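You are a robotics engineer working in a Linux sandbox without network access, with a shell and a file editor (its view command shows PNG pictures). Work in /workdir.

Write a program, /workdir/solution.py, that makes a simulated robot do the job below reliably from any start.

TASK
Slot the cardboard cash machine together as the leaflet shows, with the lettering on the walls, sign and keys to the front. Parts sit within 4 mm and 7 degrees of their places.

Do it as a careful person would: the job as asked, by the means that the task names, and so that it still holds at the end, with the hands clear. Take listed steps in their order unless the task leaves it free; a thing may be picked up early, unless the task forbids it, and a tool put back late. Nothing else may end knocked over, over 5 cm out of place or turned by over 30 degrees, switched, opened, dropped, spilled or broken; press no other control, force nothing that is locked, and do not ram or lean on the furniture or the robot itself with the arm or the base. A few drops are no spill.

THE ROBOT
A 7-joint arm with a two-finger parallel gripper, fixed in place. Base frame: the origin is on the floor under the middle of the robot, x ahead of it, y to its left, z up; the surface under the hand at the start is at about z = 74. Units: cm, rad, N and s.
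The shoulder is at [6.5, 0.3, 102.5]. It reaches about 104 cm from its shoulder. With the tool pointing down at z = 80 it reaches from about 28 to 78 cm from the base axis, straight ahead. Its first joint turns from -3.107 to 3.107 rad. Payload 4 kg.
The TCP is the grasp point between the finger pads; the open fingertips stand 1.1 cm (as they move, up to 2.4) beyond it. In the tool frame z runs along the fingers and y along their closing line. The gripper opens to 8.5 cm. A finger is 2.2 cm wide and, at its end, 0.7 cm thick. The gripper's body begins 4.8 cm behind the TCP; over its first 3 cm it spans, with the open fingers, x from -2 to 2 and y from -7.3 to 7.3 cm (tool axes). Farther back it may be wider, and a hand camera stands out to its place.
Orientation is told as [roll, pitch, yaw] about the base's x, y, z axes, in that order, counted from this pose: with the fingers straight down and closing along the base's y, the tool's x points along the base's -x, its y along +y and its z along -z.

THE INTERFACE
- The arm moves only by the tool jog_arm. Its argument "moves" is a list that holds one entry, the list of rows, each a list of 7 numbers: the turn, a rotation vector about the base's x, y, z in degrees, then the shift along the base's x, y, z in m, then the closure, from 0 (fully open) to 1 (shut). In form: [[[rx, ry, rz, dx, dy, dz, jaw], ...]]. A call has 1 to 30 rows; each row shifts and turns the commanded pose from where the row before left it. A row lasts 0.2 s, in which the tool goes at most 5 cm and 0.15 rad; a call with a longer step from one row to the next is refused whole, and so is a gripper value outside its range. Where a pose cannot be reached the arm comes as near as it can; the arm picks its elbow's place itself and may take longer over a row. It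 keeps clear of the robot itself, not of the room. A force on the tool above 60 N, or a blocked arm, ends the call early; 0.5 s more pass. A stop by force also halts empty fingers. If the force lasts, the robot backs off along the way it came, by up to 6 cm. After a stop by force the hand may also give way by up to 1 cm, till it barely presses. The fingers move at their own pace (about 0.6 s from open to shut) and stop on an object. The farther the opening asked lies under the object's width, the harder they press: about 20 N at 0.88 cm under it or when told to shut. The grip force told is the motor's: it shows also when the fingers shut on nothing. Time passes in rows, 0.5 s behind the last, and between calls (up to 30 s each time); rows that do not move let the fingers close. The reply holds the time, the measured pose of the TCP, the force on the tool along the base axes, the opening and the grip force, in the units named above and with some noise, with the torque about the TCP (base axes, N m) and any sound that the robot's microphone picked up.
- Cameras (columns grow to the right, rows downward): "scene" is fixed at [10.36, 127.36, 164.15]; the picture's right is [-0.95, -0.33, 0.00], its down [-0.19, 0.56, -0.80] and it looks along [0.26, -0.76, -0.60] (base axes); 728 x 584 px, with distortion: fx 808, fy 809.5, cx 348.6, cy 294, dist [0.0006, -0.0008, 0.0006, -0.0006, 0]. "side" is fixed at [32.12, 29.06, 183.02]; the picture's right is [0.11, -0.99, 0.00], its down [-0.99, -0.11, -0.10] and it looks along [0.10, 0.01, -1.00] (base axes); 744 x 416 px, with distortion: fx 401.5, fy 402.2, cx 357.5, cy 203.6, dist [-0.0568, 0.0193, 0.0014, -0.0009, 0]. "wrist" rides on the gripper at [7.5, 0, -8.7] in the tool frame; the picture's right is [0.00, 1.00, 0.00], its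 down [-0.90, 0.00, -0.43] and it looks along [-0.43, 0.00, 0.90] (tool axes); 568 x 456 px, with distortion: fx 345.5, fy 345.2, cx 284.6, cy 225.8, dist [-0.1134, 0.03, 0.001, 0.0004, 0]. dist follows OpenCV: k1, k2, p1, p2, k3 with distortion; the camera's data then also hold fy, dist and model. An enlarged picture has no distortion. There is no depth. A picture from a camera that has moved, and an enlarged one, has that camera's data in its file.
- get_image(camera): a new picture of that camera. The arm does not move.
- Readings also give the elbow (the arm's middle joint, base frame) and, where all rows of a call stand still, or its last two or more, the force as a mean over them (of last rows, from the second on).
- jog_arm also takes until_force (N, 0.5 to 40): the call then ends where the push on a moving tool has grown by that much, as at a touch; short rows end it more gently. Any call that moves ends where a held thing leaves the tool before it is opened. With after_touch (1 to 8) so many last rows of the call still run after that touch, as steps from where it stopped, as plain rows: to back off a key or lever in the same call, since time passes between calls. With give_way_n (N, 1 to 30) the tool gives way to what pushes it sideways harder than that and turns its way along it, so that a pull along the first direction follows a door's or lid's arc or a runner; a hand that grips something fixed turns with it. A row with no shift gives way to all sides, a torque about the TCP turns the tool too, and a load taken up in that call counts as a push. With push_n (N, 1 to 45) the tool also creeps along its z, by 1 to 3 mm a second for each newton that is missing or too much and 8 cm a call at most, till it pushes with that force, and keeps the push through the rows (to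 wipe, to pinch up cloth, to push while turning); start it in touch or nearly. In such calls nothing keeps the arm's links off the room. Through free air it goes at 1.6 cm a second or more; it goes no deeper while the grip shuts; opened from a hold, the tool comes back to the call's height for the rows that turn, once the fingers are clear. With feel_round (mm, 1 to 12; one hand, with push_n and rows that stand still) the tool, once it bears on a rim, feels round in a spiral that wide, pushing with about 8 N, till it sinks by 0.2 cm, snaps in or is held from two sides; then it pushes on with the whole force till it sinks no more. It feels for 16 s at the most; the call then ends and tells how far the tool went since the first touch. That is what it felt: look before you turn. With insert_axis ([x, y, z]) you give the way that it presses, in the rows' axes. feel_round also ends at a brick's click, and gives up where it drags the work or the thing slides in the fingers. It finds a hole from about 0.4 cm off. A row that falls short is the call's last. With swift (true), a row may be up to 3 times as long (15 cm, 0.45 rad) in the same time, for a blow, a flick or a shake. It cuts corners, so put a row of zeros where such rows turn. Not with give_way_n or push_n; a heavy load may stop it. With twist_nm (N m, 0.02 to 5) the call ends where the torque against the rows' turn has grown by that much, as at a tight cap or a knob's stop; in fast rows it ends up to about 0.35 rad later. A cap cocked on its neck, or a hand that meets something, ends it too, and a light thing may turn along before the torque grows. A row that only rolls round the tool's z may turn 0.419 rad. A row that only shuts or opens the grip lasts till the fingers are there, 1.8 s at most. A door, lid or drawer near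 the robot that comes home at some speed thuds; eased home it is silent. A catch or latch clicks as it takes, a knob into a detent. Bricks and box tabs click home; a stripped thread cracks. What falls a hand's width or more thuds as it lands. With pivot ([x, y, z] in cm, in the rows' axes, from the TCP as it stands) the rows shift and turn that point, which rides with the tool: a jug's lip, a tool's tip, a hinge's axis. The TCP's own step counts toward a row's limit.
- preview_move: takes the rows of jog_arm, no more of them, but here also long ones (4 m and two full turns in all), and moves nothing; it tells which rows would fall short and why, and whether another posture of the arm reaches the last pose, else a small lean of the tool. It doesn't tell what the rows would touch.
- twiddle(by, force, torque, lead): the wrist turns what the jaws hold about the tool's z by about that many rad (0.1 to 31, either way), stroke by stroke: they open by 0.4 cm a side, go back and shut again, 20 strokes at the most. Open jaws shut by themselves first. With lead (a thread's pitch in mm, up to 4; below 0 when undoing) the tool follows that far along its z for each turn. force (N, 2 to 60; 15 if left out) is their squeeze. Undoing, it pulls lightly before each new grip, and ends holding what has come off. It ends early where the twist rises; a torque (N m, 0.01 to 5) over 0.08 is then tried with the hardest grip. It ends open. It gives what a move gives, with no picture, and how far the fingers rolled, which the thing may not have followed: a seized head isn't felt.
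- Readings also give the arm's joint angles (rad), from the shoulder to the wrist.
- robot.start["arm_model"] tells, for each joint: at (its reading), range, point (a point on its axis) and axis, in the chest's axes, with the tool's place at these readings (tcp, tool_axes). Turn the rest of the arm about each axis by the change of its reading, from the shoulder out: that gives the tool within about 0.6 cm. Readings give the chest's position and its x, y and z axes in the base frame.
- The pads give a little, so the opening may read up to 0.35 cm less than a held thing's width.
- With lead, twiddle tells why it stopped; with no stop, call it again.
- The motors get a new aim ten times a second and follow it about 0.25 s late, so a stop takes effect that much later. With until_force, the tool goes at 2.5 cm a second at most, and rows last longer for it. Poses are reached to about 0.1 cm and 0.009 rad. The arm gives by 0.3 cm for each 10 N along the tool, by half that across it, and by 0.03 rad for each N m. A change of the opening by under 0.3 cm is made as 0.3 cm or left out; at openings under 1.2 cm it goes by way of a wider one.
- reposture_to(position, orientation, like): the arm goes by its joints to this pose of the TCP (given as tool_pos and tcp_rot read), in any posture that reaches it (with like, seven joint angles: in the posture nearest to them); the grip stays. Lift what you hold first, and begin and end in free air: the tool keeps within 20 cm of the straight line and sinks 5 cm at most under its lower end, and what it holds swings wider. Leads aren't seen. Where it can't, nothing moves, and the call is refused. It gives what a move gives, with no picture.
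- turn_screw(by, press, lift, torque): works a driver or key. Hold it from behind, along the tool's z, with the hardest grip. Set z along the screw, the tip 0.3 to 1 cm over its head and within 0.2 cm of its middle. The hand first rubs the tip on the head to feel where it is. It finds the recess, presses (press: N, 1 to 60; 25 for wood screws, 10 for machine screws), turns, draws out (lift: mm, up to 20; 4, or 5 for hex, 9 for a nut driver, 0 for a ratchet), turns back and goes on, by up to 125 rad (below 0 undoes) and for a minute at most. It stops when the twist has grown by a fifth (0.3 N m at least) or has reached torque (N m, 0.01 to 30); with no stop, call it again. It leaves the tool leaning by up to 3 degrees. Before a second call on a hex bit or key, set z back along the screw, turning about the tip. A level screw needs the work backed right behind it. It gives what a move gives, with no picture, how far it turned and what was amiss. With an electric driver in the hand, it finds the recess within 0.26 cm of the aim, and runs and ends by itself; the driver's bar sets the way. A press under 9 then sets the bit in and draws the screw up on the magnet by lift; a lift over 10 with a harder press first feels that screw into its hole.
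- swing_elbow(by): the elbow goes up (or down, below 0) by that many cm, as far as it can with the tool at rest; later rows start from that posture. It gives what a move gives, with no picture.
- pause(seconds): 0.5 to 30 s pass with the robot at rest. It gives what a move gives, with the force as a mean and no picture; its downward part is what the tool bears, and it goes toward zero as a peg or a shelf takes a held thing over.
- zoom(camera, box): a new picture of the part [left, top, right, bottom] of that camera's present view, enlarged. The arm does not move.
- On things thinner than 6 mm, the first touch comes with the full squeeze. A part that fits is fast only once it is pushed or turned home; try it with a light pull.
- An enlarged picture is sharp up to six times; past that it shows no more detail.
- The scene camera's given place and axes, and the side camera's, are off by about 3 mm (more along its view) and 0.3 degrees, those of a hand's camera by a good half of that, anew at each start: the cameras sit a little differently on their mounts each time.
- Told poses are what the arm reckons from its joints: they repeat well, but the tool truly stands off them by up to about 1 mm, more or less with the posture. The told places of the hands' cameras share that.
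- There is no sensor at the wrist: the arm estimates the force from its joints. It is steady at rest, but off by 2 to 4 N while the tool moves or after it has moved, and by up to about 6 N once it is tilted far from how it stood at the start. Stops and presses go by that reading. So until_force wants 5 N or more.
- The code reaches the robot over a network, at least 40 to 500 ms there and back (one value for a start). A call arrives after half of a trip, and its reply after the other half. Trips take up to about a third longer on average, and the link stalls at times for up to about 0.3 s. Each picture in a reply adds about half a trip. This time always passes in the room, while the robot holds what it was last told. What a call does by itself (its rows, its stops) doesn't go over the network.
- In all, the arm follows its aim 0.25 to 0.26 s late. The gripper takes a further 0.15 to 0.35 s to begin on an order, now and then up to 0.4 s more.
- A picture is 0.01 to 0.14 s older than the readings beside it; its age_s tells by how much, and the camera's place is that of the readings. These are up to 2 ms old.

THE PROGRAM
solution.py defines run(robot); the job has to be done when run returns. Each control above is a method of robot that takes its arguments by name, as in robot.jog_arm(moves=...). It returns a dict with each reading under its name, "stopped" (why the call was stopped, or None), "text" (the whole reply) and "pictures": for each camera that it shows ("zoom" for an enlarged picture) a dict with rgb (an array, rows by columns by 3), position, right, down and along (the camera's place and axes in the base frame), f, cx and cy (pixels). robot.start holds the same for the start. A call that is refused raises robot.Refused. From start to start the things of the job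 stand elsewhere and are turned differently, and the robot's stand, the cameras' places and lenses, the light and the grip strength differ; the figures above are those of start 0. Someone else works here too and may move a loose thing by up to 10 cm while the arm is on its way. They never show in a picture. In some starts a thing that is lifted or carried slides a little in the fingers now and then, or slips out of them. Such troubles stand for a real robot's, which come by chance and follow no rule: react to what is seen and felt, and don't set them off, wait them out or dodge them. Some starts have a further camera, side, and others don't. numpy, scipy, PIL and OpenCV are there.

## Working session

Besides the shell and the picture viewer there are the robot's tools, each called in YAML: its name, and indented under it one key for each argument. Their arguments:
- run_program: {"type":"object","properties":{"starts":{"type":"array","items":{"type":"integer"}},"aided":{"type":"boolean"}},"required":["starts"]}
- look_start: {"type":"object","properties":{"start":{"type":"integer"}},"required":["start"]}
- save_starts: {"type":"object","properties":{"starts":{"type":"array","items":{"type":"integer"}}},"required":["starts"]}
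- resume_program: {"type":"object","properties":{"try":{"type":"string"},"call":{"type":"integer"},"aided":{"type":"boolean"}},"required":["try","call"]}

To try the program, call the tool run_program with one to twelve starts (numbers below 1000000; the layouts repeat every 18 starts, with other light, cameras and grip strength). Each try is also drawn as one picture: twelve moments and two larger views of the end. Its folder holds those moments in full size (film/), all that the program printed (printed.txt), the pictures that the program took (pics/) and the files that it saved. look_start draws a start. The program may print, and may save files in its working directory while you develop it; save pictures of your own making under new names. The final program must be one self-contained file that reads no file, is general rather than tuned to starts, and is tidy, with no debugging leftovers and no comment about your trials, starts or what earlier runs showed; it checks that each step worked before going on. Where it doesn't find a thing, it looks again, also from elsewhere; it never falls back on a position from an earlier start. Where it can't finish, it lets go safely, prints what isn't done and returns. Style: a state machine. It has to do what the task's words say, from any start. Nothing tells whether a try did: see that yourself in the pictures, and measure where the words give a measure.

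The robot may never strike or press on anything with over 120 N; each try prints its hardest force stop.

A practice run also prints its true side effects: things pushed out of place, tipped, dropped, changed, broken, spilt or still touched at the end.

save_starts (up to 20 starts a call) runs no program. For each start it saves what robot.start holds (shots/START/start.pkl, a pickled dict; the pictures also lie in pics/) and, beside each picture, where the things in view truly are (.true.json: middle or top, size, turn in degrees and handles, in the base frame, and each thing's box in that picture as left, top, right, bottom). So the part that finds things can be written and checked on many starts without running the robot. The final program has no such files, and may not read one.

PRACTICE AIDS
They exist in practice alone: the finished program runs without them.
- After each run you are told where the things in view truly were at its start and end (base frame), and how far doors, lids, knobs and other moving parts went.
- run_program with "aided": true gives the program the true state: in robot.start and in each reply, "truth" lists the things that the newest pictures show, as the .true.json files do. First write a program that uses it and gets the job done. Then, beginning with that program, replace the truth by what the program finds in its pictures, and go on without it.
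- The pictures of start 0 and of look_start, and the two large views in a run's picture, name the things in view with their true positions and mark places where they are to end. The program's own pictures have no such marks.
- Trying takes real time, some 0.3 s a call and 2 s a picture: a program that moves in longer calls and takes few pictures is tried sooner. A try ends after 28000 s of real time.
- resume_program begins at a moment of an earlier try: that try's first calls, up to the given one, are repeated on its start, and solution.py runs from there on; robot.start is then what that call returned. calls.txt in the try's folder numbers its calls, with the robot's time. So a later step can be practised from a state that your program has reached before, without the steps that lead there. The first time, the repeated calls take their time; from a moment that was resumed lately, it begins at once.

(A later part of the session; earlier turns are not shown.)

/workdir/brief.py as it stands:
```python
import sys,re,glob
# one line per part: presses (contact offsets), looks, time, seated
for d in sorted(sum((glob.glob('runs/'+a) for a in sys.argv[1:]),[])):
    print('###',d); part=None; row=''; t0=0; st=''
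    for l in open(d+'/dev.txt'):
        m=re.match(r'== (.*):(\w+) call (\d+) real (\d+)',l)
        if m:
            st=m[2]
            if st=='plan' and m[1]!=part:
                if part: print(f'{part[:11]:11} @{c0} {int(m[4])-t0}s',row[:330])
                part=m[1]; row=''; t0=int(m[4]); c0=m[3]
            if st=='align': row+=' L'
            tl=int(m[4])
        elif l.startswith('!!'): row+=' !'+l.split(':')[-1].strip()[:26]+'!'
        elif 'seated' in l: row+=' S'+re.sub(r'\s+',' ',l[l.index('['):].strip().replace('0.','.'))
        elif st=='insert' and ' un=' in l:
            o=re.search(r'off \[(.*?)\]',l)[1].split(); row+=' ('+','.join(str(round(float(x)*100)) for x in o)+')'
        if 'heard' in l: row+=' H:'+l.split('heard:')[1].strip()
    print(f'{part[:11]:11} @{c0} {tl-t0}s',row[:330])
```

run_program:
  starts: [44,49,50,52]

```text
start 44: the program ran to its end; ended at 668 s after 433 calls; force stops 0; side effects: none; picture: runs/022_start44/film.png
truly, at the start (base frame, cm): yellow motor middle [39.5, 17.5, 75.7], turned 0.0 degrees; red battery middle [38.5, 12.5, 77.2], turned -90.0 degrees; card sleeve middle [39.0, -4.1, 77.5], turned 130.0 degrees; white receipt roll middle [30.2, 14.6, 75.1], turned 96.0 degrees; roller bearer middle [40.0, 63.5, 77.4], turned 0.0 degrees; roller bearer middle [40.0, 59.3, 77.4], turned 0.0 degrees; note roller middle [37.0, 51.5, 76.3], turned 0.0 degrees; note roller middle [42.0, 51.5, 76.3], turned 0.0 degrees; play money bundle middle [37.5, 32.1, 75.4], turned -93.0 degrees; side wall middle [43.0, 72.5, 82.9], turned 0.0 degrees; side wall middle [43.0, 68.0, 82.9], turned 0.0 degrees; front wall middle [55.0, 5.0, 77.8], turned -90.0 degrees; back wall middle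 [65.0, 5.0, 81.8], turned -90.0 degrees; screen panel middle [60.0, 5.0, 78.8], turned -90.0 degrees; deck panel middle [60.8, 62.5, 77.0], turned -90.0 degrees; key block middle [36.4, 24.8, 75.4], turned -80.0 degrees
truly, at the end (base frame, cm): yellow motor middle [52.2, 31.0, 76.9], turned 0.0 degrees; red battery middle [59.5, 30.0, 78.4], turned -90.0 degrees; card sleeve middle [52.2, 27.8, 78.7], turned 90.0 degrees; white receipt roll middle [59.7, 37.1, 78.1], turned 112.0 degrees; roller bearer middle [52.8, 40.9, 78.0], turned 0.0 degrees; roller bearer middle [52.8, 33.7, 78.0], turned 0.0 degrees; note roller middle [55.0, 37.4, 79.0], turned 180.0 degrees; note roller middle [50.6, 37.3, 79.0], turned -180.0 degrees; play money bundle middle [53.0, 37.3, 80.5], turned 90.0 degrees; side wall middle [55.0, 42.6, 83.5], turned 0.0 degrees; side wall middle [55.0, 25.6, 83.5], turned 0.0 degrees; front wall middle [48.4, 34.1, 79.6], turned -90.0 degrees; back wall middle [61.7, 34.1, 83.6], turned -90.0 degrees; screen panel middle [58.0, 34.2, 86.6], turned -90.0 degrees; deck panel middle [51.8, 34.2, 83.7], turned -90.0 degrees; key block middle [52.1, 34.7, 83.5], turned -90.0 degrees
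fitted 19 sim 668.2 real 1444

start 49: the program ran to its end; ended at 612 s after 420 calls; force stops 0; side effects: none; picture: runs/022_start49/film.png
truly, at the start (base frame, cm): yellow motor middle [49.3, -13.4, 75.7], turned 1.0 degrees; red battery middle [47.6, 23.5, 77.2], turned 117.0 degrees; card sleeve middle [49.5, -2.5, 77.5], turned -90.0 degrees; white receipt roll middle [40.6, 38.9, 75.1], turned 83.0 degrees; roller bearer middle [50.0, 53.5, 77.4], turned 0.0 degrees; roller bearer middle [50.0, 49.3, 77.4], turned 0.0 degrees; note roller middle [47.0, 41.5, 76.3], turned 0.0 degrees; note roller middle [52.0, 41.5, 76.3], turned 0.0 degrees; play money bundle middle [47.0, 29.6, 75.4], turned -78.0 degrees; side wall middle [53.0, 62.5, 82.9], turned 0.0 degrees; side wall middle [53.0, 58.0, 82.9], turned 0.0 degrees; front wall middle [65.0, -5.0, 77.8], turned -90.0 degrees; back wall middle [75.0, -5.0, 81.8], turned -90.0 degrees; screen panel middle [70.0, -5.0, 78.8], turned -90.0 degrees; deck panel middle [70.8, 52.5, 77.0], turned -90.0 degrees; key block middle [46.1, 14.7, 75.4], turned 163.0 degrees
truly, at the end (base frame, cm): yellow motor middle [62.2, 21.0, 76.9], turned -1.0 degrees; red battery middle [69.5, 20.1, 78.4], turned -89.0 degrees; card sleeve middle [62.1, 17.8, 78.7], turned -90.0 degrees; white receipt roll middle [69.7, 27.1, 78.1], turned -81.0 degrees; roller bearer middle [62.8, 30.9, 78.0], turned 0.0 degrees; roller bearer middle [62.7, 23.7, 78.0], turned 0.0 degrees; note roller middle [65.0, 27.5, 79.0], turned 180.0 degrees; note roller middle [60.6, 27.4, 79.0], turned -173.0 degrees; play money bundle middle [62.9, 27.3, 80.5], turned -90.0 degrees; side wall middle [65.0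, 32.5, 83.5], turned 0.0 degrees; side wall middle [65.0, 15.5, 83.5], turned 0.0 degrees; front wall middle [58.4, 24.1, 79.6], turned -90.0 degrees; back wall middle [71.5, 24.1, 83.6], turned -90.0 degrees; screen panel middle [68.0, 24.0, 86.6], turned -90.0 degrees; deck panel middle [61.8, 24.0, 83.7], turned -90.0 degrees; key block middle [62.0, 24.6, 83.5], turned -90.0 degrees
fitted 19 sim 612.1 real 1319

start 50: the program ran to its end; ended at 1145 s after 622 calls; force stops 0; side effects: cm back on the floor; picture: runs/022_start50/film.png
truly, at the start (base frame, cm): yellow motor middle [17.2, -50.6, 75.7], turned -15.0 degrees; red battery middle [21.7, -38.0, 76.4], turned 49.0 degrees; card sleeve middle [11.4, -56.1, 77.5], turned -143.0 degrees; white receipt roll middle [21.4, -47.0, 76.3], turned 167.0 degrees; roller bearer middle [59.0, -11.7, 77.4], turned -45.0 degrees; roller bearer middle [56.1, -14.6, 77.4], turned -45.0 degrees; note roller middle [48.4, -18.0, 76.3], turned -45.0 degrees; note roller middle [52.0, -21.6, 76.3], turned -45.0 degrees; play money bundle middle [39.5, -26.3, 75.4], turned -22.0 degrees; side wall middle [67.5, -7.4, 82.9], turned -45.0 degrees; side wall middle [64.3, -10.6, 82.9], turned -45.0 degrees; front wall middle [28.3, -63.6, 77.8], turned -135.0 degrees; back wall middle [35.3, -70.7, 81.8], turned -135.0 degrees; screen panel middle [31.8, -67.2, 78.8], turned -135.0 degrees; deck panel middle [73.1, -27.1, 77.0], turned -135.0 degrees; key block middle [34.3, -35.0, 75.4], turned -135.0 degrees
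truly, at the end (base frame, cm): yellow motor middle [44.6, -43.5, 76.9], turned -45.0 degrees; red battery middle [49.1, -49.3, 78.4], turned -135.0 degrees; card sleeve middle [42.3, -45.7, 78.7], turned -135.0 degrees; white receipt roll middle [54.3, -44.5, 78.1], turned -154.0 degrees; roller bearer middle [52.1, -36.8, 78.0], turned -45.0 degrees; roller bearer middle [47.0, -41.9, 78.0], turned -45.0 degrees; note roller middle [51.0, -41.0, 79.0], turned 135.0 degrees; note roller middle [48.1, -37.8, 79.0], turned 136.0 degrees; play money bundle middle [49.7, -39.6, 80.5], turned -135.0 degrees; side wall middle [54.8, -37.2, 83.5], turned -45.0 degrees; side wall middle [42.8, -49.3, 83.5], turned -45.0 degrees; front wall middle [44.2, -38.6, 79.6], turned -135.0 degrees; back wall middle [5.1, -39.3, 0.3], turned -126.0 degrees; screen panel middle [31.8, -67.2, 78.8], turned -135.0 degrees; deck panel middle [73.1, -27.1, 77.0], turned -135.0 degrees; key block middle [34.3, -35.0, 75.4], turned -135.0 degrees
back wall: a side wall leans
back wall: no clear way for the arm
left side wall: it does not sit in its place
back wall: there is no way to take hold of it
back wall: it is nowhere to be seen
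back wall: there is no way to take hold of it
back wall: there is no way to take hold of it
fitted 12 sim 1144.5 real 2658

start 52: the program ran to its end; ended at 684 s after 419 calls; force stops 0; side effects: none; picture: runs/022_start52/film.png
truly, at the start (base frame, cm): yellow motor middle [44.2, -14.5, 75.7], turned -35.0 degrees; red battery middle [44.5, 18.2, 77.2], turned 100.0 degrees; card sleeve middle [45.9, -2.6, 77.5], turned -147.0 degrees; white receipt roll middle [45.5, 12.0, 76.3], turned -64.0 degrees; roller bearer middle [50.0, 53.5, 77.4], turned 0.0 degrees; roller bearer middle [50.0, 49.3, 77.4], turned 0.0 degrees; note roller middle [47.0, 41.5, 76.3], turned 0.0 degrees; note roller middle [52.0, 41.5, 76.3], turned 0.0 degrees; play money bundle middle [46.6, 28.5, 75.4], turned 50.0 degrees; side wall middle [53.0, 62.5, 82.9], turned 0.0 degrees; side wall middle [53.0, 58.0, 82.9], turned 0.0 degrees; front wall middle [65.0, -5.0, 77.8], turned -90.0 degrees; back wall middle [75.0, -5.0, 81.8], turned -90.0 degrees; screen panel middle [70.0, -5.0, 78.8], turned -90.0 degrees; deck panel middle [70.8, 52.5, 77.0], turned -90.0 degrees; key block middle [49.0, 19.5, 75.4], turned -90.0 degrees
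truly, at the end (base frame, cm): yellow motor middle [62.2, 20.9, 76.9], turned 0.0 degrees; red battery middle [69.5, 20.0, 78.4], turned 90.0 degrees; card sleeve middle [62.1, 17.6, 78.7], turned 90.0 degrees; white receipt roll middle [69.8, 26.9, 78.1], turned -146.0 degrees; roller bearer middle [62.8, 30.8, 78.0], turned 0.0 degrees; roller bearer middle [62.8, 23.6, 78.0], turned 0.0 degrees; note roller middle [65.0, 27.1, 79.0], turned 0.0 degrees; note roller middle [60.6, 27.2, 79.0], turned 0.0 degrees; play money bundle middle [63.0, 27.1, 80.5], turned -90.0 degrees; side wall middle [64.9, 32.4, 83.5], turned 0.0 degrees; side wall middle [64.9, 15.4, 83.5], turned 0.0 degrees; front wall middle [58.4, 24.0, 79.6], turned -90.0 degrees; back wall middle [71.5, 23.9, 83.6], turned -90.0 degrees; screen panel middle [67.9, 23.9, 86.6], turned -90.0 degrees; deck panel middle [61.8, 23.9, 83.6], turned -90.0 degrees; key block middle [62.0, 24.3, 83.5], turned -90.0 degrees
fitted 19 sim 684.0 real 1407
```

```bash
cd /workdir && ls && wc -l src/*.py && ls runs | tail -20 && python brief.py '022*' | cut -c1-220 | head -120
```

```text
ba.py
brief.py
build.py
cal0.pkl
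cal1.pkl
dev.py
e1.py
e2.py
e3.py
e4.py
e5.py
e6.py
e7.py
ed1.py
ed2.py
ed3.py
ed4.py
firsts.py
hooks.py
kin.py
lib0.py
montage.py
mv.py
ortho.py
pics
replay.py
runs
seg.sh
shots
solution.py
src
src_015
src_016
src_017
src_019
start0
sub.py
t1.py
t10.py
t11.py
t12.py
t13.py
t14.py
t15.py
t16.py
t17.py
t18.py
t19.py
t2.py
t20.py
t21.py
t22.py
t23.py
t24.py
t25.py
t26.py
t27.py
t28.py
t29.py
t3.py
t30.py
t31.py
t32.py
t33.py
t34.py
t35.py
t36.py
t37.py
t38.py
t39.py
t4.py
t40.py
t41.py
t42.py
t43.py
t44.pkl
t44.py
t5.py
t6.py
t7.py
t8.py
t9.py
tail1.py
v
x1.py
x2.py
x3.py
   298 src/a_geom.py
   229 src/b_parts.py
   207 src/c_vision.py
   215 src/d_arm.py
   104 src/e_plan.py
   160 src/e_qgrasp.py
   281 src/f_find.py
   723 src/g_job.py
     7 src/z_run.py
  2224 total
017_start25
017_start27
017_start28
017_start29
017_start31
017_start34
018_start14
018_start25
018_start31
018_start34
019_start31
019_start34
019_start39
019_start44
020_start44
021_start44
022_start44
022_start49
022_start50
022_start52
### runs/022_start44
battery     @29 74s  L (1,-1,-2) S[ .05 -.05 -.13 -1.11 .53 179.51]
motor       @48 56s  L (4,2,0) S[ .01 .05 -.03 .51 -.12 -.62]
receipt rol @67 76s  L (3,2,28) (-4,-2,-6) S[ -.01 .04 -.11 .17 -.01 179.46]
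card sleeve @89 97s  L (2,-4,46) (-3,6,49) (6,0,52) L (-4,4,-7) S[ .02 .07 -.02 .32 -.62 -179.78]
right beare @117 75s  L (2,3,105) (3,-5,0) S[ .04 .02 -.04 .28 -.53 -.11]
left bearer @138 66s  L (1,-7,9) S[ .00 -.00 .01 .21 .27 -.30]
back roller @157 62s  L (6,-2,-7) S[ .03 .06 -.05 .40 -.54 .12]
front rolle @178 53s  L (-5,1,7) S[-.01 -.03 -.02 .49 -.34 .46]
money       @197 53s  L (2,-1,-10) S[ -.00 .03 .02 -.12 -.42 -179.72]
right side  @216 181s  L (3,-4,112) (5,-8,94) (5,-8,94) (-13,19,113) (-10,23,113) (-6,-7,100) (-3,-10,-2) S[-.02 -.09 .12 .18 -.15 .17]
left side w @245 56s  L (-10,3,4) S[-.14 .04 .08 -.01 .11 .13]
front wall  @264 68s  L (-1,-2,147) (6,2,7) S[ .10 -.02 .03 -.43 .11 -.41]
back wall   @285 74s  L (0,-11,946) (-4,1,348) (3,5,1) S[ .02 .04 -.15 .01 .19 .11]
screen      @306 72s  L (5,0,346) (2,6,1) S[ .03 .03 -.09 .30 .60 -.03]
deck        @326 56s  L (6,-1,-1) S[.04 .07 .05 .12 .03 .08]
card        @347 50s  L (-3,-3,158) (3,2,-4) S[ .00 .13 -.12 .65 -.38 -.11]
key block   @367 41s  L (10,6,-10) S[ .08 .11 -.02 .10 .05 .34]
roof        @385 52s  L (-1,8,7) S[ .00 -.02 .03 -.18 -.28 -.19]
sign        @403 77s  L (3,-1,-4) S[-.01 -.09 -.18 -.30 -.39 -.53]
### runs/022_start49
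battery     @29 76s  L (4,-3,-14) S[ .04 .01 -.15 .72 .45 -.26]
motor       @48 61s  L (-1,4,55) (6,-1,-5) S[ .00 .03 -.09 -.43 .74 -.33]
receipt rol @68 87s  L (-1,0,1) (1,0,-2) S[ .02 -.08 -.16 -9.30 -155.61 -.02]
card sleeve @91 58s  L (2,-1,-6) S[ .02 .01 -.01 -.91 -.02 179.99]
right beare @112 57s  L (2,-2,2) S[-.00 .01 .05 .41 .23 -.22]
left bearer @131 56s  L (7,-4,12) S[ .05 -.02 .04 .01 -.18 -.20]
back roller @150 52s  L (2,10,-7) S[-.02 .19 -.03 .51 -.13 -.01]
front rolle @169 54s  L (3,0,-7) S[ .02 .06 -.04 .15 -.69 .35]
money       @190 47s  L (2,6,-6) S[ -.07 .03 .06 -.31 .38 179.91]
right side  @209 71s  L (-1,-8,11) S[ .04 -.09 .14 .11 -.18 .24]
left side w @228 71s  L (8,-3,1) S[-.02 -.09 -.03 .20 .20 .31]
front wall  @247 87s  L (3,-19,152) (-2,-14,81) (4,-22,-30) S[ .02 -.14 -.19 .14 .47 -.07]
back wall   @269 80s  L (-5,7,960) (9,-7,361) (3,-4,4) S[-.00 -.20 -.06 -.10 .03 -.16]
screen      @290 73s  L (5,5,345) (6,2,23) (11,1,20) S[.03 .04 .11 .11 .33 .24]
deck        @311 50s  L (5,-3,-4) S[-.04 .04 .04 -.04 -.06 .11]
card        @330 67s  L (1,8,142) (-1,-5,19) (2,-4,19) S[-.02 .03 .02 -1.30 -.67 .43]
key block   @351 63s  L (5,-2,-4) S[ .03 .04 .02 .18 -.13 .18]
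roof        @371 46s  L (13,9,-3) S[ .06 .12 -.03 .02 -.28 .09]
sign        @390 64s  L (5,-4,-3) S[ .05 -.16 .09 -.14 .33 .20]
### runs/022_start50
battery     @29 74s  L (3,-6,-9) S[ .03 -.08 -.06 1.19 -.92 -179.95]
motor       @48 64s  L (9,7,45) (-1,0,1) S[ .05 -.04 -.00 .75 .30 .08]
receipt rol @68 65s  L (1,1,5) (4,1,1) S[ .03 -.01 -.02 -.20 .25 -179.38]
card sleeve @88 62s  L (2,-3,9) S[ .01 -.02 .03 -.00 .31 179.74]
right beare @109 54s  L (-2,0,10) S[-.01 .01 .03 .42 -.06 -.24]
left bearer @128 62s  L (2,-1,2) S[ .02 -.04 .01 -.30 -.43 -.23]
back roller @147 50s  L (6,-4,0) S[ .00 -.02 -.05 -.24 -.05 .14]
front rolle @166 61s  L (6,-1,-6) S[ .04 .05 -.06 .12 .07 .08]
money       @187 54s  L (13,5,-2) S[ .17 .01 .04 -.02 .35 179.81]
right side  @206 66s  L (1,0,3) S[-.09 -.07 .13 .10 -.32 .11]
left side w @225 118s  L (1,1,102) (-5,5,101) (5,-10,101) (5,-10,1) S[ .05 -.07 .13 .13 .08 .16]
front wall  @249 68s  L (-2,-4,167) (-1,-4,1) S[ .07 -.12 -.02 -.31 .18 .01]
back wall   @269 475s  L (-230,-4,1600) (-231,-3,1600) (-249,-22,1595) (-240,-12,1599) (-245,21,1376) (-256,16,1349) (-239,10,1337) L L (-246,-15,1265) (-235,-35,1242) (-212,-55,1228) (-233,-1,1227) (-247,-11,1203) (-246
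left side w @353 118s  !it does not sit in its pla! L (-4,0,6) S[-.01 -.03 .14 .17 -.07 .55]
back wall   @393 1171s  !there is no way to take ho! !it is nowhere to be seen! !there is no way to take ho! !there is no way to take ho!
### runs/022_start52
battery     @29 72s  L (9,1,-7) S[ .07 -.01 -.10 -.56 .73 -179.78]
motor       @48 63s  L (4,7,-3) S[ .02 .04 -.02 .49 .26 .24]
receipt rol @67 73s  L (-1,-2,3) (4,0,-4) S[ .04 -.06 -.02 .02 .13 12.60]
card sleeve @87 67s  L (5,1,3) S[ .04 -.01 .03 .19 -.54 -.39]
right beare @108 81s  L (-3,-6,118) (0,5,2) S[ .08 -.02 .04 .23 .25 -.03]
left bearer @129 63s  L (1,0,8) S[ .05 -.07 -.01 -.40 -.42 -.06]
back roller @148 66s  L (6,-4,-2) S[ .05 -.07 -.02 .10 -.18 .24]
front rolle @169 57s  L (-2,-1,-3) S[ .02 -.01 .00 .29 -.57 .36]
money       @190 60s  L (10,-1,-14) S[ .10 -.03 .06 -.28 -.12 -.36]
right side  @209 94s  L (9,2,106) (8,4,8) S[-.02 -.05 .18 .07 -.28 -.07]
left side w @230 74s  L (5,0,-6) S[ .04 -.09 .02 -.02 .07 .14]
front wall  @249 67s  L (3,-5,150) (1,9,2) S[ .04 .02 .03 -.18 .35 -.18]
back wall   @269 89s  L (5,3,947) (3,1,346) (-4,3,1) S[ .04 -.15 -.09 .06 .15 .26]
screen      @290 68s  L (-5,1,341) (9,11,4) S[ .04 -.02 .04 .15 .30 .22]
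deck        @310 65s  L (2,4,-10) S[-.05 .02 -.02 -.19 -.28 -.16]
card        @331 88s  L (-1,-2,433) (1,4,16) (4,5,16) S[ .01 .00 -.05 .52 -.83 .01]
key block   @353 39s  L (11,-1,-13) S[ .08 -.10 -.01 -.08 -.06 .06]
roof        @371 41s  L (3,5,-8) S[ .04 -.01 .01 -.02 -.46 -.04]
sign        @389 80s  L (0,-5,-1) S[ .01 -.11 -.05 .46 .84 -.12]
```

```bash
cd /workdir && cat src/g_job.py
```

```text
# ----------------------------------------------------------------------------
# What is known of the work
# ----------------------------------------------------------------------------

class Bench:
    """The kit's pose, and each part's pose in the kit's frame, kept up to date by looking.

    leads: poses near which a missing part may be. doubted: poses that a closer look did not bear out.
    """

    def __init__(self, arm, eyes):
        self.arm, self.eyes = arm, eyes
        self.kit = None
        self.at = {p: p.rack for p in PARTS if p.rack is not None}
        self.fitted, self.leads, self.doubted = set(), defaultdict(list), defaultdict(list)

    def bodies(self, *without, kit=None):
        """Everything that is known to stand on the table, with its pose."""
        kit = self.kit if kit is None else kit
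        return [(shape, kit) for shape in (ROOM, CUTTING_MAT, FIXTURES, BASE)] \
            + [(p.shape, kit @ T) for p, T in self.at.items() if p not in without]

    def missing(self):
        return [p for p in PARTS if p not in self.at]

    def loose(self):
        return [p for p, T in self.at.items() if p not in self.fitted and not in_rack(p, T)]

    def lose(self, part):
        self.fitted.discard(part)
        self.leads[part].append(self.at.pop(part))

    def doubt(self, part):
        self.doubted[part].append(self.at[part])
        self.lose(part)

    def take(self, part):
        del self.at[part]
        self.leads[part], self.doubted[part] = [], []

    def sites(self, part):
        """The points round which a missing part is likely to lie."""
        points = [np.minimum(T[:3, 3], (np.inf, np.inf, 6)) for T in self.leads[part]]
        return points[:1] + [p for p in points[-1:] if norm((p - points[0])[:2]) > 6]

    def set_scene_camera(self, views):
        fit = Fit(Group(racked()), self.kit, spread(0.4, 0.3, pivot=apply(inv(self.kit), views[0].eye)),
                  views, most=500)
        self.eyes.mounts['scene'] = inv(views[0].told) @ self.kit @ inv(fit.T) @ views[0].T

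    def find(self, part, views, least):
        """Search the views for a missing part, and take the best pose if it has the least conviction asked."""
        clues = [Clues(view, self.kit, self.bodies()) for view in views]

        def worth(fit):
            doubts = sum(all(np.less(apart(self.kit @ T, fit.T), (1, 20))) for T in self.doubted[part])
            return conviction(part.shape, fit, clues) - 0.06 * doubts

        found = [(worth(fit), fit.T) for fit in (self.sight(part, at, views) for at in self.leads[part][-3:])]
        if not any(w > SURE + 0.05 for w, _ in found):
            for fits in search(part.shape, clues, self.sites(part)):
                found += [(worth(fit), fit.T) for fit in fits]
                if not self.leads[part] and any(w > SURE + 0.05 for w, _ in found):
                    break
        best, T = max(found, key=lambda f: f[0], default=(0, None))
        if best > least:
            self.lay(part, T)

    def lay(self, part, T):
        self.at[part] = levelled(part.shape, inv(self.kit) @ T, Relief(self.kit, self.bodies(part)))

    def sight(self, part, at, views):
        """The fit of a part that was last seen at a pose of the kit's frame."""
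        shape, up = part.shape, at[2, :3]
        hinge = np.abs(np.cross(up, shape.prisms[0].axes[2]))
        if in_rack(part, at) or (shape in PANELS and hinge.max() > 0.98):
            wide, narrow = (spread((s, s, s) - 0.5 * s * np.abs(up), lean * hinge + 0.3 + 0.4 * np.abs(up),
                                   pivot=shape.foot(at)) for s, lean in ((0.25, 5), (0.13, 4 if shape is CARD else 0.6)))
        else:
            level = np.abs(up).max() > 0.9999
            wide, narrow = (spread((s, s, 0.06 if level else 0.15), (0.2, 0.2, 8 * s) if level else 8 * s, at[:3, :3].T)
                            for s in (0.4, 0.15))

        def fitted(guess, basis):
            return Fit.best(shape, guess, basis, views, self.bodies(part))

        near = fitted(self.kit @ at, narrow)
        if in_rack(part, at) and near.support > 0.9:
            return near
        moved = fitted(fitted(self.kit @ at, wide).T, narrow)
        return moved if moved.merit > near.merit + 0.02 * in_rack(part, at) else near

    def confirm(self, part, view):
        """The pose in which a close view shows a part, or None if it is not there."""
        fit = self.sight(part, self.at[part], [view])
        if part.rack is not None:
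            return fit.T if fit.support > 0.72 else None
        return fit.T if likeness(part.shape, fit, [Clues(view, self.kit, self.bodies(part))]) > 0.5 else None

    def check_loose(self, view, without):
        """Forget the loose parts that the view shows to be gone from their places."""
        for part in self.loose():
            T, others = self.kit @ self.at[part], self.bodies(part)
            points = apply(T, thinned(part.shape.edges[:, 0], 60))
            if part is not without and view.sees(points, others).mean() > 0.8:
                if Fit(part.shape, T, spread(0.15, 2), [view], others, 120).support < 0.7:
                    self.lose(part)

    def review(self, views):
        """Strike the parts that the views show to be gone, or out of place, from those that are fitted."""
        for part in (p for p in PARTS if p in self.fitted):
            fit = Fit.best(part.shape, self.kit @ self.at[part], spread(0.15, 1.5), views, self.bodies(part)[3:])
            if fit.count > 100 and fit.support < 0.55:
                self.lose(part)
            elif fit.count > 100 and misplaced(part, inv(self.kit) @ fit.T) > 1.5:
                self.at[part] = inv(self.kit) @ fit.T
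                self.fitted.remove(part)

    def swaying(self):
        """The side walls, as long as they are free to lean."""
        braced = any(p.shape is BACK for p in self.fitted)
        return [p for p in PARTS if p.shape is SIDE and p in self.fitted and not braced]

    def close_up(self, part, T, stage=None):
        """Views of a part near its place, or near a stage, and the pose of the kit that they show there."""
        at = part.place if stage is None else stage
        point, entry = apply(at, part.shape.foot(at)), part.ways[0][0] if stage is None else Z
        around, corners = np.array([X, -X, Y, -Y]), apply(T, part.shape.corners)
        wrist, scene = (self.eyes.look(name, np.vstack([corners, apply(self.kit, point + entry + r * around)]))
                        for name, r in (('wrist', 6.5), ('scene', 4.5)))
        firm = [p for p in PARTS if p in self.fitted and p not in self.swaying()
                and p.rack is not None and p.shape not in (ROLLER, CARD)]
        frame = Group([(BASE if stage is None else FIXTURES, np.eye(4)), *((p.shape, p.place) for p in firm)])
        others = [(p.shape, self.kit @ at) for p, at in self.at.items() if p not in (*firm, part)]
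        others.append((part.shape, T))
        fit = Fit(frame, self.kit, spread((0.15, 0.15, 0.08), (0.08, 0.08, 0.15), pivot=point), [wrist], others, 500)
        kit = fit.T if fit.support > 0.5 else self.kit
        aside = Fit(frame, kit, spread(0.2, 0.1, pivot=point), [scene], others, 500)
        scene.T = kit @ inv(aside.T) @ scene.T
        if max(fit.support, aside.support) < 0.5 and stage is None:
            raise Setback('the machine is not where it was')
        return [wrist, scene] if aside.support > 0.6 and aside.count > 60 else [wrist], kit

    def in_hand(self, part, T, views, kit):
        """The fit of a held part that was at the pose T. The pads set a thin part square, but not a wide one."""
        tool, bodies = inv(T) @ self.arm.tool, self.bodies(kit=kit)[3:]
        axes, middle = tool[:3, :3], apply(tool, (0, 0, tip(self.arm.width) - 0.8))

        def fitted(guess, shift, degrees):
            twist = 0.6 * degrees if self.arm.width > 1 else 0.15
            basis = spread((shift, 0.025, shift), (twist, degrees, twist), axes, middle)
            return Fit.best(part.shape, guess, basis, views, bodies)

        best = fitted(T, 0.08, 0.8)
        for shift, degrees in ((0.35, 4), (1.0, 12)):
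            slid = fitted(fitted(T, shift, degrees).T, 0.08, 0.8)
            best = slid if slid.merit > best.merit + 0.04 else best
            if best.support > 0.8:
                break
        return best

    def seat(self, part, T, views, kit):
        """The kit's pose as it would be if the parts that take this one sat just in their places."""
        hosts = [p for p in PARTS if p.name in part.hosts]
        if not hosts:
            return kit
        fit = Fit(Group((p.shape, p.place) for p in hosts), kit,
                  spread((0.05, 0.07, 0.03), (0.05, 0.05, 0.2), pivot=part.place[:3, 3]), views,
                  [*self.bodies(part, *hosts, kit=kit)[3:], (part.shape, T)], 400)
        return fit.T if fit.support > 0.5 else kit

    def sway(self, part, T, views, kit):
        """How far off their places the side walls stand, at the height at which a cross wall meets them."""
        walls, basis = self.swaying(), spread((0.05, 0.03, 0.03), (2, 0.1, 0.2), pivot=-7.2 * Z)
        for wall in walls:
            fit = Fit.best(SIDE, kit @ wall.place, basis, views, [*self.bodies(wall, kit=kit)[3:], (part.shape, T)])
            if fit.count > 40 and fit.support < 0.5:
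                self.lose(wall)
                raise Setback(f'the {wall.name} is not where it was')
            self.at[wall] = inv(kit) @ fit.T
        leans = np.degrees([self.at[wall][1, 2] for wall in walls])
        if np.ptp(leans) > 3:
            self.fitted.remove(walls[np.abs(leans).argmax()])
            raise Setback('a side wall leans')
        meetings = [np.array([part.place[0, 3], wall.place[1, 3], max(part.gates)]) for wall in walls]
        return np.mean([apply(self.at[w] @ inv(w.place), p) - p for w, p in zip(walls, meetings)], 0)

    def stages(self, part):
        """Sets of poses in which a part can be set down to be taken anew, the most upright first, with their gates."""
        shape, bodies = part.shape, self.bodies(part)[2:]
        obstacles, points = Obstacles(bodies), grid(CUTTING_MAT.low + 4, CUTTING_MAT.high - 4, 1.0, MAT + 1)

        def standing(point, turns):
            poses = (self.kit @ pose((*point[:2], MAT - (shape.corners @ R[2]).min()), R) for R in turns)
            return [T for T in poses if obstacles.gap(shape, T, 0.1) > 0.02]

        if shape in PANELS:
            normal = shape.prisms[0].axes[2]
            for angles in ((0,), (90, -90)):
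                turns = [H @ turn(normal, angle) for H in HALF_TURNS for angle in angles]
                yield standing(part.rack[:3, 3], turns), {0.9: np.where(normal[:2], 0.08, 0.3)}
        handy = np.abs(norm((apply(self.kit, points) - self.arm.chain.shoulder)[:, :2], axis=1) - 45)
        spot = points[np.argmax(obstacles.gaps(apply(self.kit, points), 13) - 0.3 * handy)]
        for R in ATTITUDES:
            size = np.abs(R @ (shape.high - shape.low))
            if size[2] < 4 * size[:2].min():
                yield standing(spot, [turn(Z, heading) @ R for heading in range(0, 360, 45)]), OPEN_GROUND


SURE = 0.87
OPEN_GROUND = {1.2: (1, 1)}


def in_rack(part, T):
    return part.rack is not None and all(np.less(apart(part.rack, T), (1.5, 12)))


def levelled(shape, T, relief):
    """The pose made exact, if the shape lies nearly flat on what is under it. A spindle's own turn is free."""
    if shape in SPINDLES:
        axis = np.eye(3)[SPINDLES[shape]]
        across = np.roll(axis, 1)
        T = T @ pose(R=turn(axis, np.degrees(np.arctan2(T[2, :3] @ np.cross(axis, across), T[2, :3] @ across))))
    k = np.abs(T[2, :3]).argmax()
    up = T[:3, k] * np.sign(T[2, k])
    flat = pose(T[:3, 3], Rotation.align_vectors([Z], [up])[0].as_matrix() @ T[:3, :3])
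    flat, tipped_over = (relief.rest(shape, flat[None], tilts)[0] for tilts in ((), (8,)))
    steady = apply(flat - tipped_over, shape.middle)[2] < 0.04
    return flat if steady and up[2] > np.cos(np.radians(10)) and abs(flat[2, 3] - T[2, 3]) < 0.3 else T


def misplaced(part, T):
    """How far a pose in the kit's frame is from the part's place, as a share of what is allowed. Sitting proud counts more."""
    shift = norm(np.maximum((T - part.place)[:3, 3], (-np.inf, -np.inf, 0)) * (1, 1, 1.5))
    axis = SPINDLES.get(part.shape)
    angle = min(apart(part.place @ twin, T)[1] for twin in part.twins) if axis is None \
        else np.degrees(np.arccos(min(1, abs(T[axis, axis]))))
    return max(shift / 0.4, angle / 7)


class Hunt:
    """The odds of where a seat truly lies along x and y, counted from where it was seen."""

    PLACES = 0.03 * np.arange(-20, 21)

    def __init__(self, gates):
        self.gates, self.play = gates, np.min(list(gates.values()), 0)
        r = np.hypot(*np.meshgrid(*(self.PLACES / np.clip(0.55 * p, 0.06, 0.09) for p in self.play), indexing='ij'))
        self.odds = np.exp(-0.5 * r ** 2) + 0.04 * np.exp(-0.5 * (r / 3) ** 2)

    def chances(self, aims, play):
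        """Along one axis: the chance that the part goes in, for each aim and each place of the seat."""
        return expit((play - np.abs(np.subtract.outer(aims, self.PLACES))) / 0.025)

    def aim(self):
        along_x, along_y = (self.chances(self.PLACES, p) for p in self.play)
        i, j = np.unravel_index((along_x @ self.odds @ along_y.T).argmax(), self.odds.shape)
        return np.array([self.PLACES[i], self.PLACES[j], 0])

    def caught(self, at, height):
        """Learn from a try that ended at a height: it passed the gates above, and not the next one."""
        for gate, play in sorted(self.gates.items(), reverse=True):
            passed = gate > height + 0.8
            chance = np.outer(*(self.chances(at[i], play[i] * (2 if passed else 1)) for i in (0, 1)))
            if not passed:
                self.odds *= 1 - 0.9 * chance
                break
            self.odds *= 0.2 + chance


# ----------------------------------------------------------------------------
# The job, as a state machine: each state does one step and names the next
# ----------------------------------------------------------------------------

PATIENCE = 10
SLIDING = np.array([1, 0, 1, 0, 1, 0])


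class Job:
    """held: the part's pose in the tool's frame. goal, way: where it is to go, and how, as last seen."""

    def __init__(self, robot):
        self.robot, self.arm = robot, Arm(robot)
        self.eyes, self.pilot = Eyes(robot, self.arm), Pilot(self.arm)
        self.bench = Bench(self.arm, self.eyes)
        self.part = self.grasp = self.held = self.goal = self.way = self.hunt = None
        self.setbacks, self.shunned, self.looks, self.inspected = Counter(), defaultdict(list), 0, True

    def run(self, state):
        while state:
            try:
                state = state()
            except (Setback, self.robot.Refused) as trouble:
                print(f'{self.part.name if self.part else "survey"}: {trouble}')
< truncated lines 297-411 >
...s: round where they last were, then along the table, ever further afield."""
        bench, views = self.bench, []
        sweeps = [(site + np.array([-8 * Y, -9 * X, 8 * Y]), 33) for p in bench.missing() for site in bench.sites(p)]
        sweeps += [(np.linspace((x, first, MAT), (x, last, MAT), count), distance) for x, first, last, count, distance
                   in ((-18, -42, 8, 5, 31), (-4, -48, 42, 6, 44), (-26, -48, 42, 6, 44))]
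        while sweeps and bench.missing():
            stops, distance = sweeps.pop(0)
            if apply(inv(bench.kit), self.arm.tool[:3, 3])[1] > stops[:, 1].mean():
                stops = stops[::-1]
            for i, stop in enumerate(stops):
                self.fly(self.vantage(stop, distance))
                views.append(self.eyes.look('wrist'))
                if i in (0, len(stops) - 1):
                    far = stops[[len(stops) // 2, -1 - i]] + np.reshape(np.c_[rect(0, 0, 18, 10), np.zeros(4)], (4, 1, 3))
                    views.append(self.eyes.look('scene', apply(bench.kit, np.vstack(far))))
            for part in bench.missing():
                bench.find(part, views, SURE if sweeps else SURE - 0.17)
        if self.part in bench.missing():
            raise Setback('it is nowhere to be seen')
        return self.plan

    def inspect(self):
        """Look the machine over: what has been knocked out of its place has to be fitted again."""
        bench, views, fitted = self.bench, [], set(self.bench.fitted)
        corners = np.vstack([apply(T, shape.corners) for shape, T in bench.bodies(*(set(PARTS) - fitted))[3:]])
        for heading in (-90, 90, 180):
            self.fly(self.vantage((0, 0, 6), 36, heading))
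            views.append(self.eyes.look('wrist', corners))
        bench.review([*views, self.eyes.look('scene', corners)])
        for part in fitted - bench.fitted:
            print(f'{part.name}: it is no longer in its place')
            self.setbacks[part] += 1
        self.inspected = True
        return self.choose

    # Taking a part

    def plan(self):
        """Choose a grasp that serves at the part's place too; failing that, one to set it down anew."""
        at = self.bench.at[self.part]
        if self.bench.fitted and not self.inspected:
            return self.inspect
        if self.seated():
            return self.verify
        self.grasp = self.fitting(self.bench.kit @ at) or self.regrasp(self.bench.kit @ at)
        return self.approach

    def fitting(self, here):
        """The best grasp that takes the part from a pose into its place, or None."""
        part, kit, chain = self.part, self.bench.kit, self.arm.chain
        places, bodies = [kit @ part.place @ twin for twin in part.twins], self.bench.bodies(part)
        takes = [here] + [tipped(chain, part, here)] * (in_rack(part, inv(kit) @ here) and part.shape in (SIDE, BACK))
        best, least = None, np.inf
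        for extra, (way, taken) in enumerate((w, t) for w in part.ways for t in takes):
            grasp = choose_grasp(chain, part, here, taken, places, way @ kit[:3, :3].T, bodies, self.shunned[part])
            if grasp and grasp.cost + 0.3 * extra < least:
                best, least = grasp, grasp.cost + 0.3 * extra
            if least < 1.7:
                break
        return best

    def regrasp(self, here):
        """A grasp that sets the part down so that it can be fitted from there, if need be by further stages."""
        part, bodies, stages = self.part, self.bench.bodies(self.part), list(self.bench.stages(self.part))

        @lru_cache(None)
        def serving(i, moves):
            return [T for T in stages[i][0] if (self.fitting(T) if moves == 1 else leading(T, moves - 1))]

        def leading(T, moves):
            for i, (_, gates) in enumerate(stages):
                way = np.outer((max(gates), 0), Z)
                found = choose_grasp(self.arm.chain, part, T, T, serving(i, moves), way, bodies, self.shunned[part])
                if found:
                    found.gates = gates
                    return found
            return None

        self.setbacks[part] += 1
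        grasp = leading(here, 1) or leading(here, 2) or leading(here, 3)
        if grasp is None:
            self.bench.doubt(part)
            raise Setback('there is no way to take hold of it')
        return grasp

    def approach(self):
        """Bring the open hand before the part, and see that all is as it was."""
        part, bench, grasp = self.part, self.bench, self.grasp
        here, tool = bench.kit @ bench.at[part], grasp.taken @ grasp.tool
        before = self.backed_off(tool, here)
        self.fly(self.arm.chain.within_reach(before, NEAREST - 0.5, FARTHEST + 0.2), grasp.opening,
                 [tool, shifted(tool, 2.5 * Z)])
        seen = bench.confirm(part, self.eyes.look('wrist', apply(here, 1.15 * part.shape.corners)))
        loose = [p for p in bench.loose() if p is not part]
        if loose:
            corners = np.vstack([apply(bench.kit @ bench.at[p], 1.3 * p.shape.corners) for p in loose])
            bench.check_loose(self.eyes.look('scene', corners), part)
        if seen is None:
            bench.doubt(part)
        gone = [p.name for p in (part, *loose) if p not in bench.at]
        if gone:
            raise Setback(f'the {gone[0]} is not where it was')
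        shift, angle = apart(here, seen)
        if shift > 0.6 or angle > 8:
            bench.lay(part, seen)
            raise Setback('it has been shifted')
        grasp.taken = seen @ inv(here) @ grasp.taken
        return self.grip

    def grip(self):
        """Go in with care, close the fingers, and check what is between them."""
        arm, grasp = self.arm, self.grasp
        tool = grasp.taken @ grasp.tool
        back = -apply(inv(tool), arm.tool[:3, 3])[2]
        arm.move(tool @ pose((0, 0, 0.4 - back)))
        for goal in (tool @ pose((0, 0, -0.5)), tool):
            arm.move(goal, stride=0.45, until_force=7)
            if apart(arm.tool, goal)[0] > 0.35:
                raise Setback('the hand met something on its way in')
        if not arm.pinch(grasp.width):
            arm.grip(grasp.opening)
            self.bench.doubt(self.part)
            raise Setback('the fingers did not close on it as they should')
        grasp.tool = grasp.tool @ step(unstep(inv(tool) @ arm.tool) * SLIDING)
        self.held = inv(grasp.tool)
        self.set_out()
        self.bench.take(self.part)
        if self.engaged():
            return self.align
        arm.move(shifted(arm.tool, 1.8 * self.way_out()), stride=0.9)
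        self.check_hold()
        return self.carry

    def carry(self):
        """Bring the part above its goal."""
        tool = self.goal @ inv(self.held)
        hover = self.way[0] + HOVER * Z - self.part.shy * self.bench.kit[:3, 0] * (not self.staging)
        self.fly(shifted(tool, hover), then=[shifted(tool, d) for d in self.way])
        return self.align

    # Fitting it

    def align(self):
        """See how the part sits in the fingers and where its seat is."""
        part, bench, arm, grasp = self.part, self.bench, self.arm, self.grasp
        self.looks += 1
        if self.looks > 7:
            raise Setback('it does not go in')
        T = arm.tool @ inv(grasp.tool)
        views, kit = bench.close_up(part, T, inv(bench.kit) @ grasp.goal if self.staging else None)
        fit = bench.in_hand(part, T, views, kit)
        if fit.support < 0.5:
            raise Setback('it is not in the fingers as it was taken')
        self.held = inv(arm.tool) @ fit.T
        if self.staging:
            seat = kit
        elif part.hosts == SIDES and bench.swaying():
            dx, dy, _ = bench.sway(part, fit.T, views, kit)
            seat, self.way = kit @ pose(dx * X), swayed(grasp.way, max(part.gates), dy * kit[:3, 1])
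        else:
            seat = bench.seat(part, fit.T, views, kit)
        self.goal = seat @ inv(bench.kit) @ grasp.goal
        if part.shape in SPINDLES:
            axis = SPINDLES[part.shape]
            lean = Rotation.align_vectors([self.goal[:3, axis]], [fit.T[:3, axis]])[0].as_matrix()
            self.goal[:3, :3] = lean @ fit.T[:3, :3]
        shift, angle = apart(T, fit.T)
        if shift > 0.35 or angle > 2.5:
            slide = unstep(self.held @ grasp.tool) * (SLIDING if grasp.width < 1 else 1)
            grasp.tool, self.hunt = grasp.tool @ inv(step(slide)), Hunt(self.gates)
        if (shift < 0.6 and angle < 4) or self.engaged():
            return self.insert
        self.steer([np.r_[self.offset()[:2], max(self.offset()[2], self.way[0, 2] + HOVER)]], True, stride=1)
        return self.align

    def line_up(self, aim):
        """Set the part square, just above the beginning of its way, or where it is if it is engaged."""
        way = self.way
        target = along(way, self.offset()[2] if self.engaged() else way[0, 2] + 0.45) + aim
        for i in range(3):
            askew = apart(self.arm.tool @ self.held, self.goal)[1] > (0.35, 0.6, 1.0)[i]
            if askew or norm((self.offset() - target)[:2]) > 0.15 or i == 0:
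                self.steer([target + 0.35 * Z, target], askew, stride=0.6)

    def press(self, aim, force, first=()):
        """Lower the part along its way until it bears on something. Tells how high above its goal it is."""
        way, offsets = self.way, list(first)
        while True:
            z = (offsets or [self.offset()])[-1][2]
            while z > -0.3 and len(offsets) < 20:
                z -= 0.3 if 0.9 < z < way[0, 2] - 0.6 else 0.15
                offsets.append(along(way, z) + aim)
            free = self.steer(offsets, until_force=force)
            if not free or z <= -0.3 or self.offset()[2] > z + 0.3:
                return self.offset()[2]
            offsets = []

    def wriggle(self):
        """Work a caught part round a small circle while it is pushed a little lower."""
        start, angles = self.offset(), np.radians(60 * np.arange(13))
        helix = np.c_[0.17 * np.cos(angles), 0.17 * np.sin(angles), -np.linspace(0.08, 0.42, 13)]
        self.steer(start + np.vstack([-0.06 * Z, helix, -0.42 * Z]))

    def sink(self, aim, first):
        """Press gently; where the part catches, wriggle it in or follow its bevel. Tells the height that is left."""
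        way = self.way
        height, before = self.press(aim, 6, first), np.inf
        while 0.15 < height < before - 0.15 and (height > 0.7 or height < way[0, 2] - 0.35):
            if height > 0.7:
                self.wriggle()
            height, before = self.press((self.offset() - along(way, self.offset()[2])) * (1, 1, 0), 8), height
        return height

    def insert(self):
        """Lower the part. Where it catches, lift it a little and try where the seat is then likeliest."""
        way, axes, first = self.way, self.bench.kit[:3, :3], []
        aim = axes @ self.hunt.aim()
        self.line_up(aim)
        for _ in range(3):
            height = self.sink(aim, first)
            if height < np.clip(0.42 * way[0, 2], 0.2, 0.55):
                return self.release
            self.hunt.caught(axes.T @ (self.offset() - along(way, height)), height)
            aim = axes @ self.hunt.aim()
            first = [self.offset() + 0.3 * Z, along(way, height + 0.4) + aim]
        self.steer([self.offset() + (0.3 if self.engaged() else 0.9) * Z], stride=0.8)
        return self.align

    def withdraw(self):
        """Lift the held part back along its way, until it is clear of its seat."""
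        way, now = self.way, self.offset()
        aside = now - along(way, now[2])
        self.steer([point + aside for point in (*way[::-1], way[0] + 0.8 * Z) if point[2] > now[2]] or [now], stride=0.8)

    def release(self):
        """Let go of the part and draw the hand back."""
        arm, T = self.arm, self.arm.tool @ self.held
        arm.grip(self.grasp.release)
        self.held = None
        self.bench.at[self.part] = inv(self.bench.kit) @ T
        arm.move(self.backed_off(arm.tool, T), stride=1.5)
        if not self.staging:
            return self.verify
        self.bench.lay(self.part, T)
        return self.choose

    def verify(self):
        """See that the part sits in its place."""
        part, bench = self.part, self.bench
        T = bench.kit @ bench.at[part]
        views, kit = bench.close_up(part, T)
        bodies = bench.bodies(part, kit=kit)[3:]
        for shift, degrees in ((0.15, 1.5), (0.2, 6), (0.3, 15)):
            basis = spread(shift, degrees, pivot=part.shape.foot(T) * (degrees > 2))
            fit = Fit.best(part.shape, T, basis, views, bodies)
            if degrees > 2:
                fit = Fit.best(part.shape, fit.T, spread(0.15, 1.5), views, bodies)
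            if fit.support > 0.8 and fit.merit > 0.48:
                break
        else:
            bench.lose(part)
            raise Setback('it is not where it was let go')
        bench.at[part] = inv(kit) @ fit.T
        if not self.seated():
            raise Setback('it does not sit in its place')
        bench.fitted.add(part)
        self.inspected &= len(bench.fitted) < len(PARTS)
        return self.choose

    # Setbacks, and the end

    def recover(self):
        """After a setback: free the hand, and take the part up afresh."""
        arm, bench = self.arm, self.bench
        if self.part is None:
            return self.survey
        self.inspected = False
        if self.setbacks[self.part] > 1 and self.grasp:
            self.shunned[self.part].append(self.grasp.tool)
        if self.holding():
            return self.release if self.engaged() else self.set_down if self.staging else self.put_back
        if self.held is not None:
            last = arm.tool @ self.held
            near = [T for T in (self.grasp.taken, self.goal) if norm((T - last)[:2, 3]) < 6]
            bench.leads[self.part] = [inv(bench.kit) @ T for T in (last, *near)]
        self.held = None
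        arm.set_jaw(min(OPEN, arm.width + 0.6))
        arm.move(arm.tool, arm.tool @ pose((0, 0, -4)), stride=1.5)
        return self.choose

    def put_back(self):
        """Take the held part back to where it came from."""
        grasp = self.grasp
        if norm(self.offset()[:2]) < 3:
            self.withdraw()
        grasp.goal, grasp.way, grasp.gates = grasp.taken, np.outer((1, 0), self.way_out()), {1: (0.1, 0.1)}
        grasp.release = grasp.opening
        self.set_out()
        return self.carry

    def set_down(self):
        """Lower the held part until it bears on something."""
        self.arm.move(shifted(self.arm.tool, (SURFACE - self.arm.tool[2, 3]) * Z), stride=0.4, until_force=6)
        return self.release

    def finish(self):
        """Leave the hand empty and clear of the work."""
        if self.holding():
            self.set_down()
            self.release()
        self.held = None
        if self.bench.kit is not None:
            self.fly(self.vantage((0, 0, 8), 38))
```

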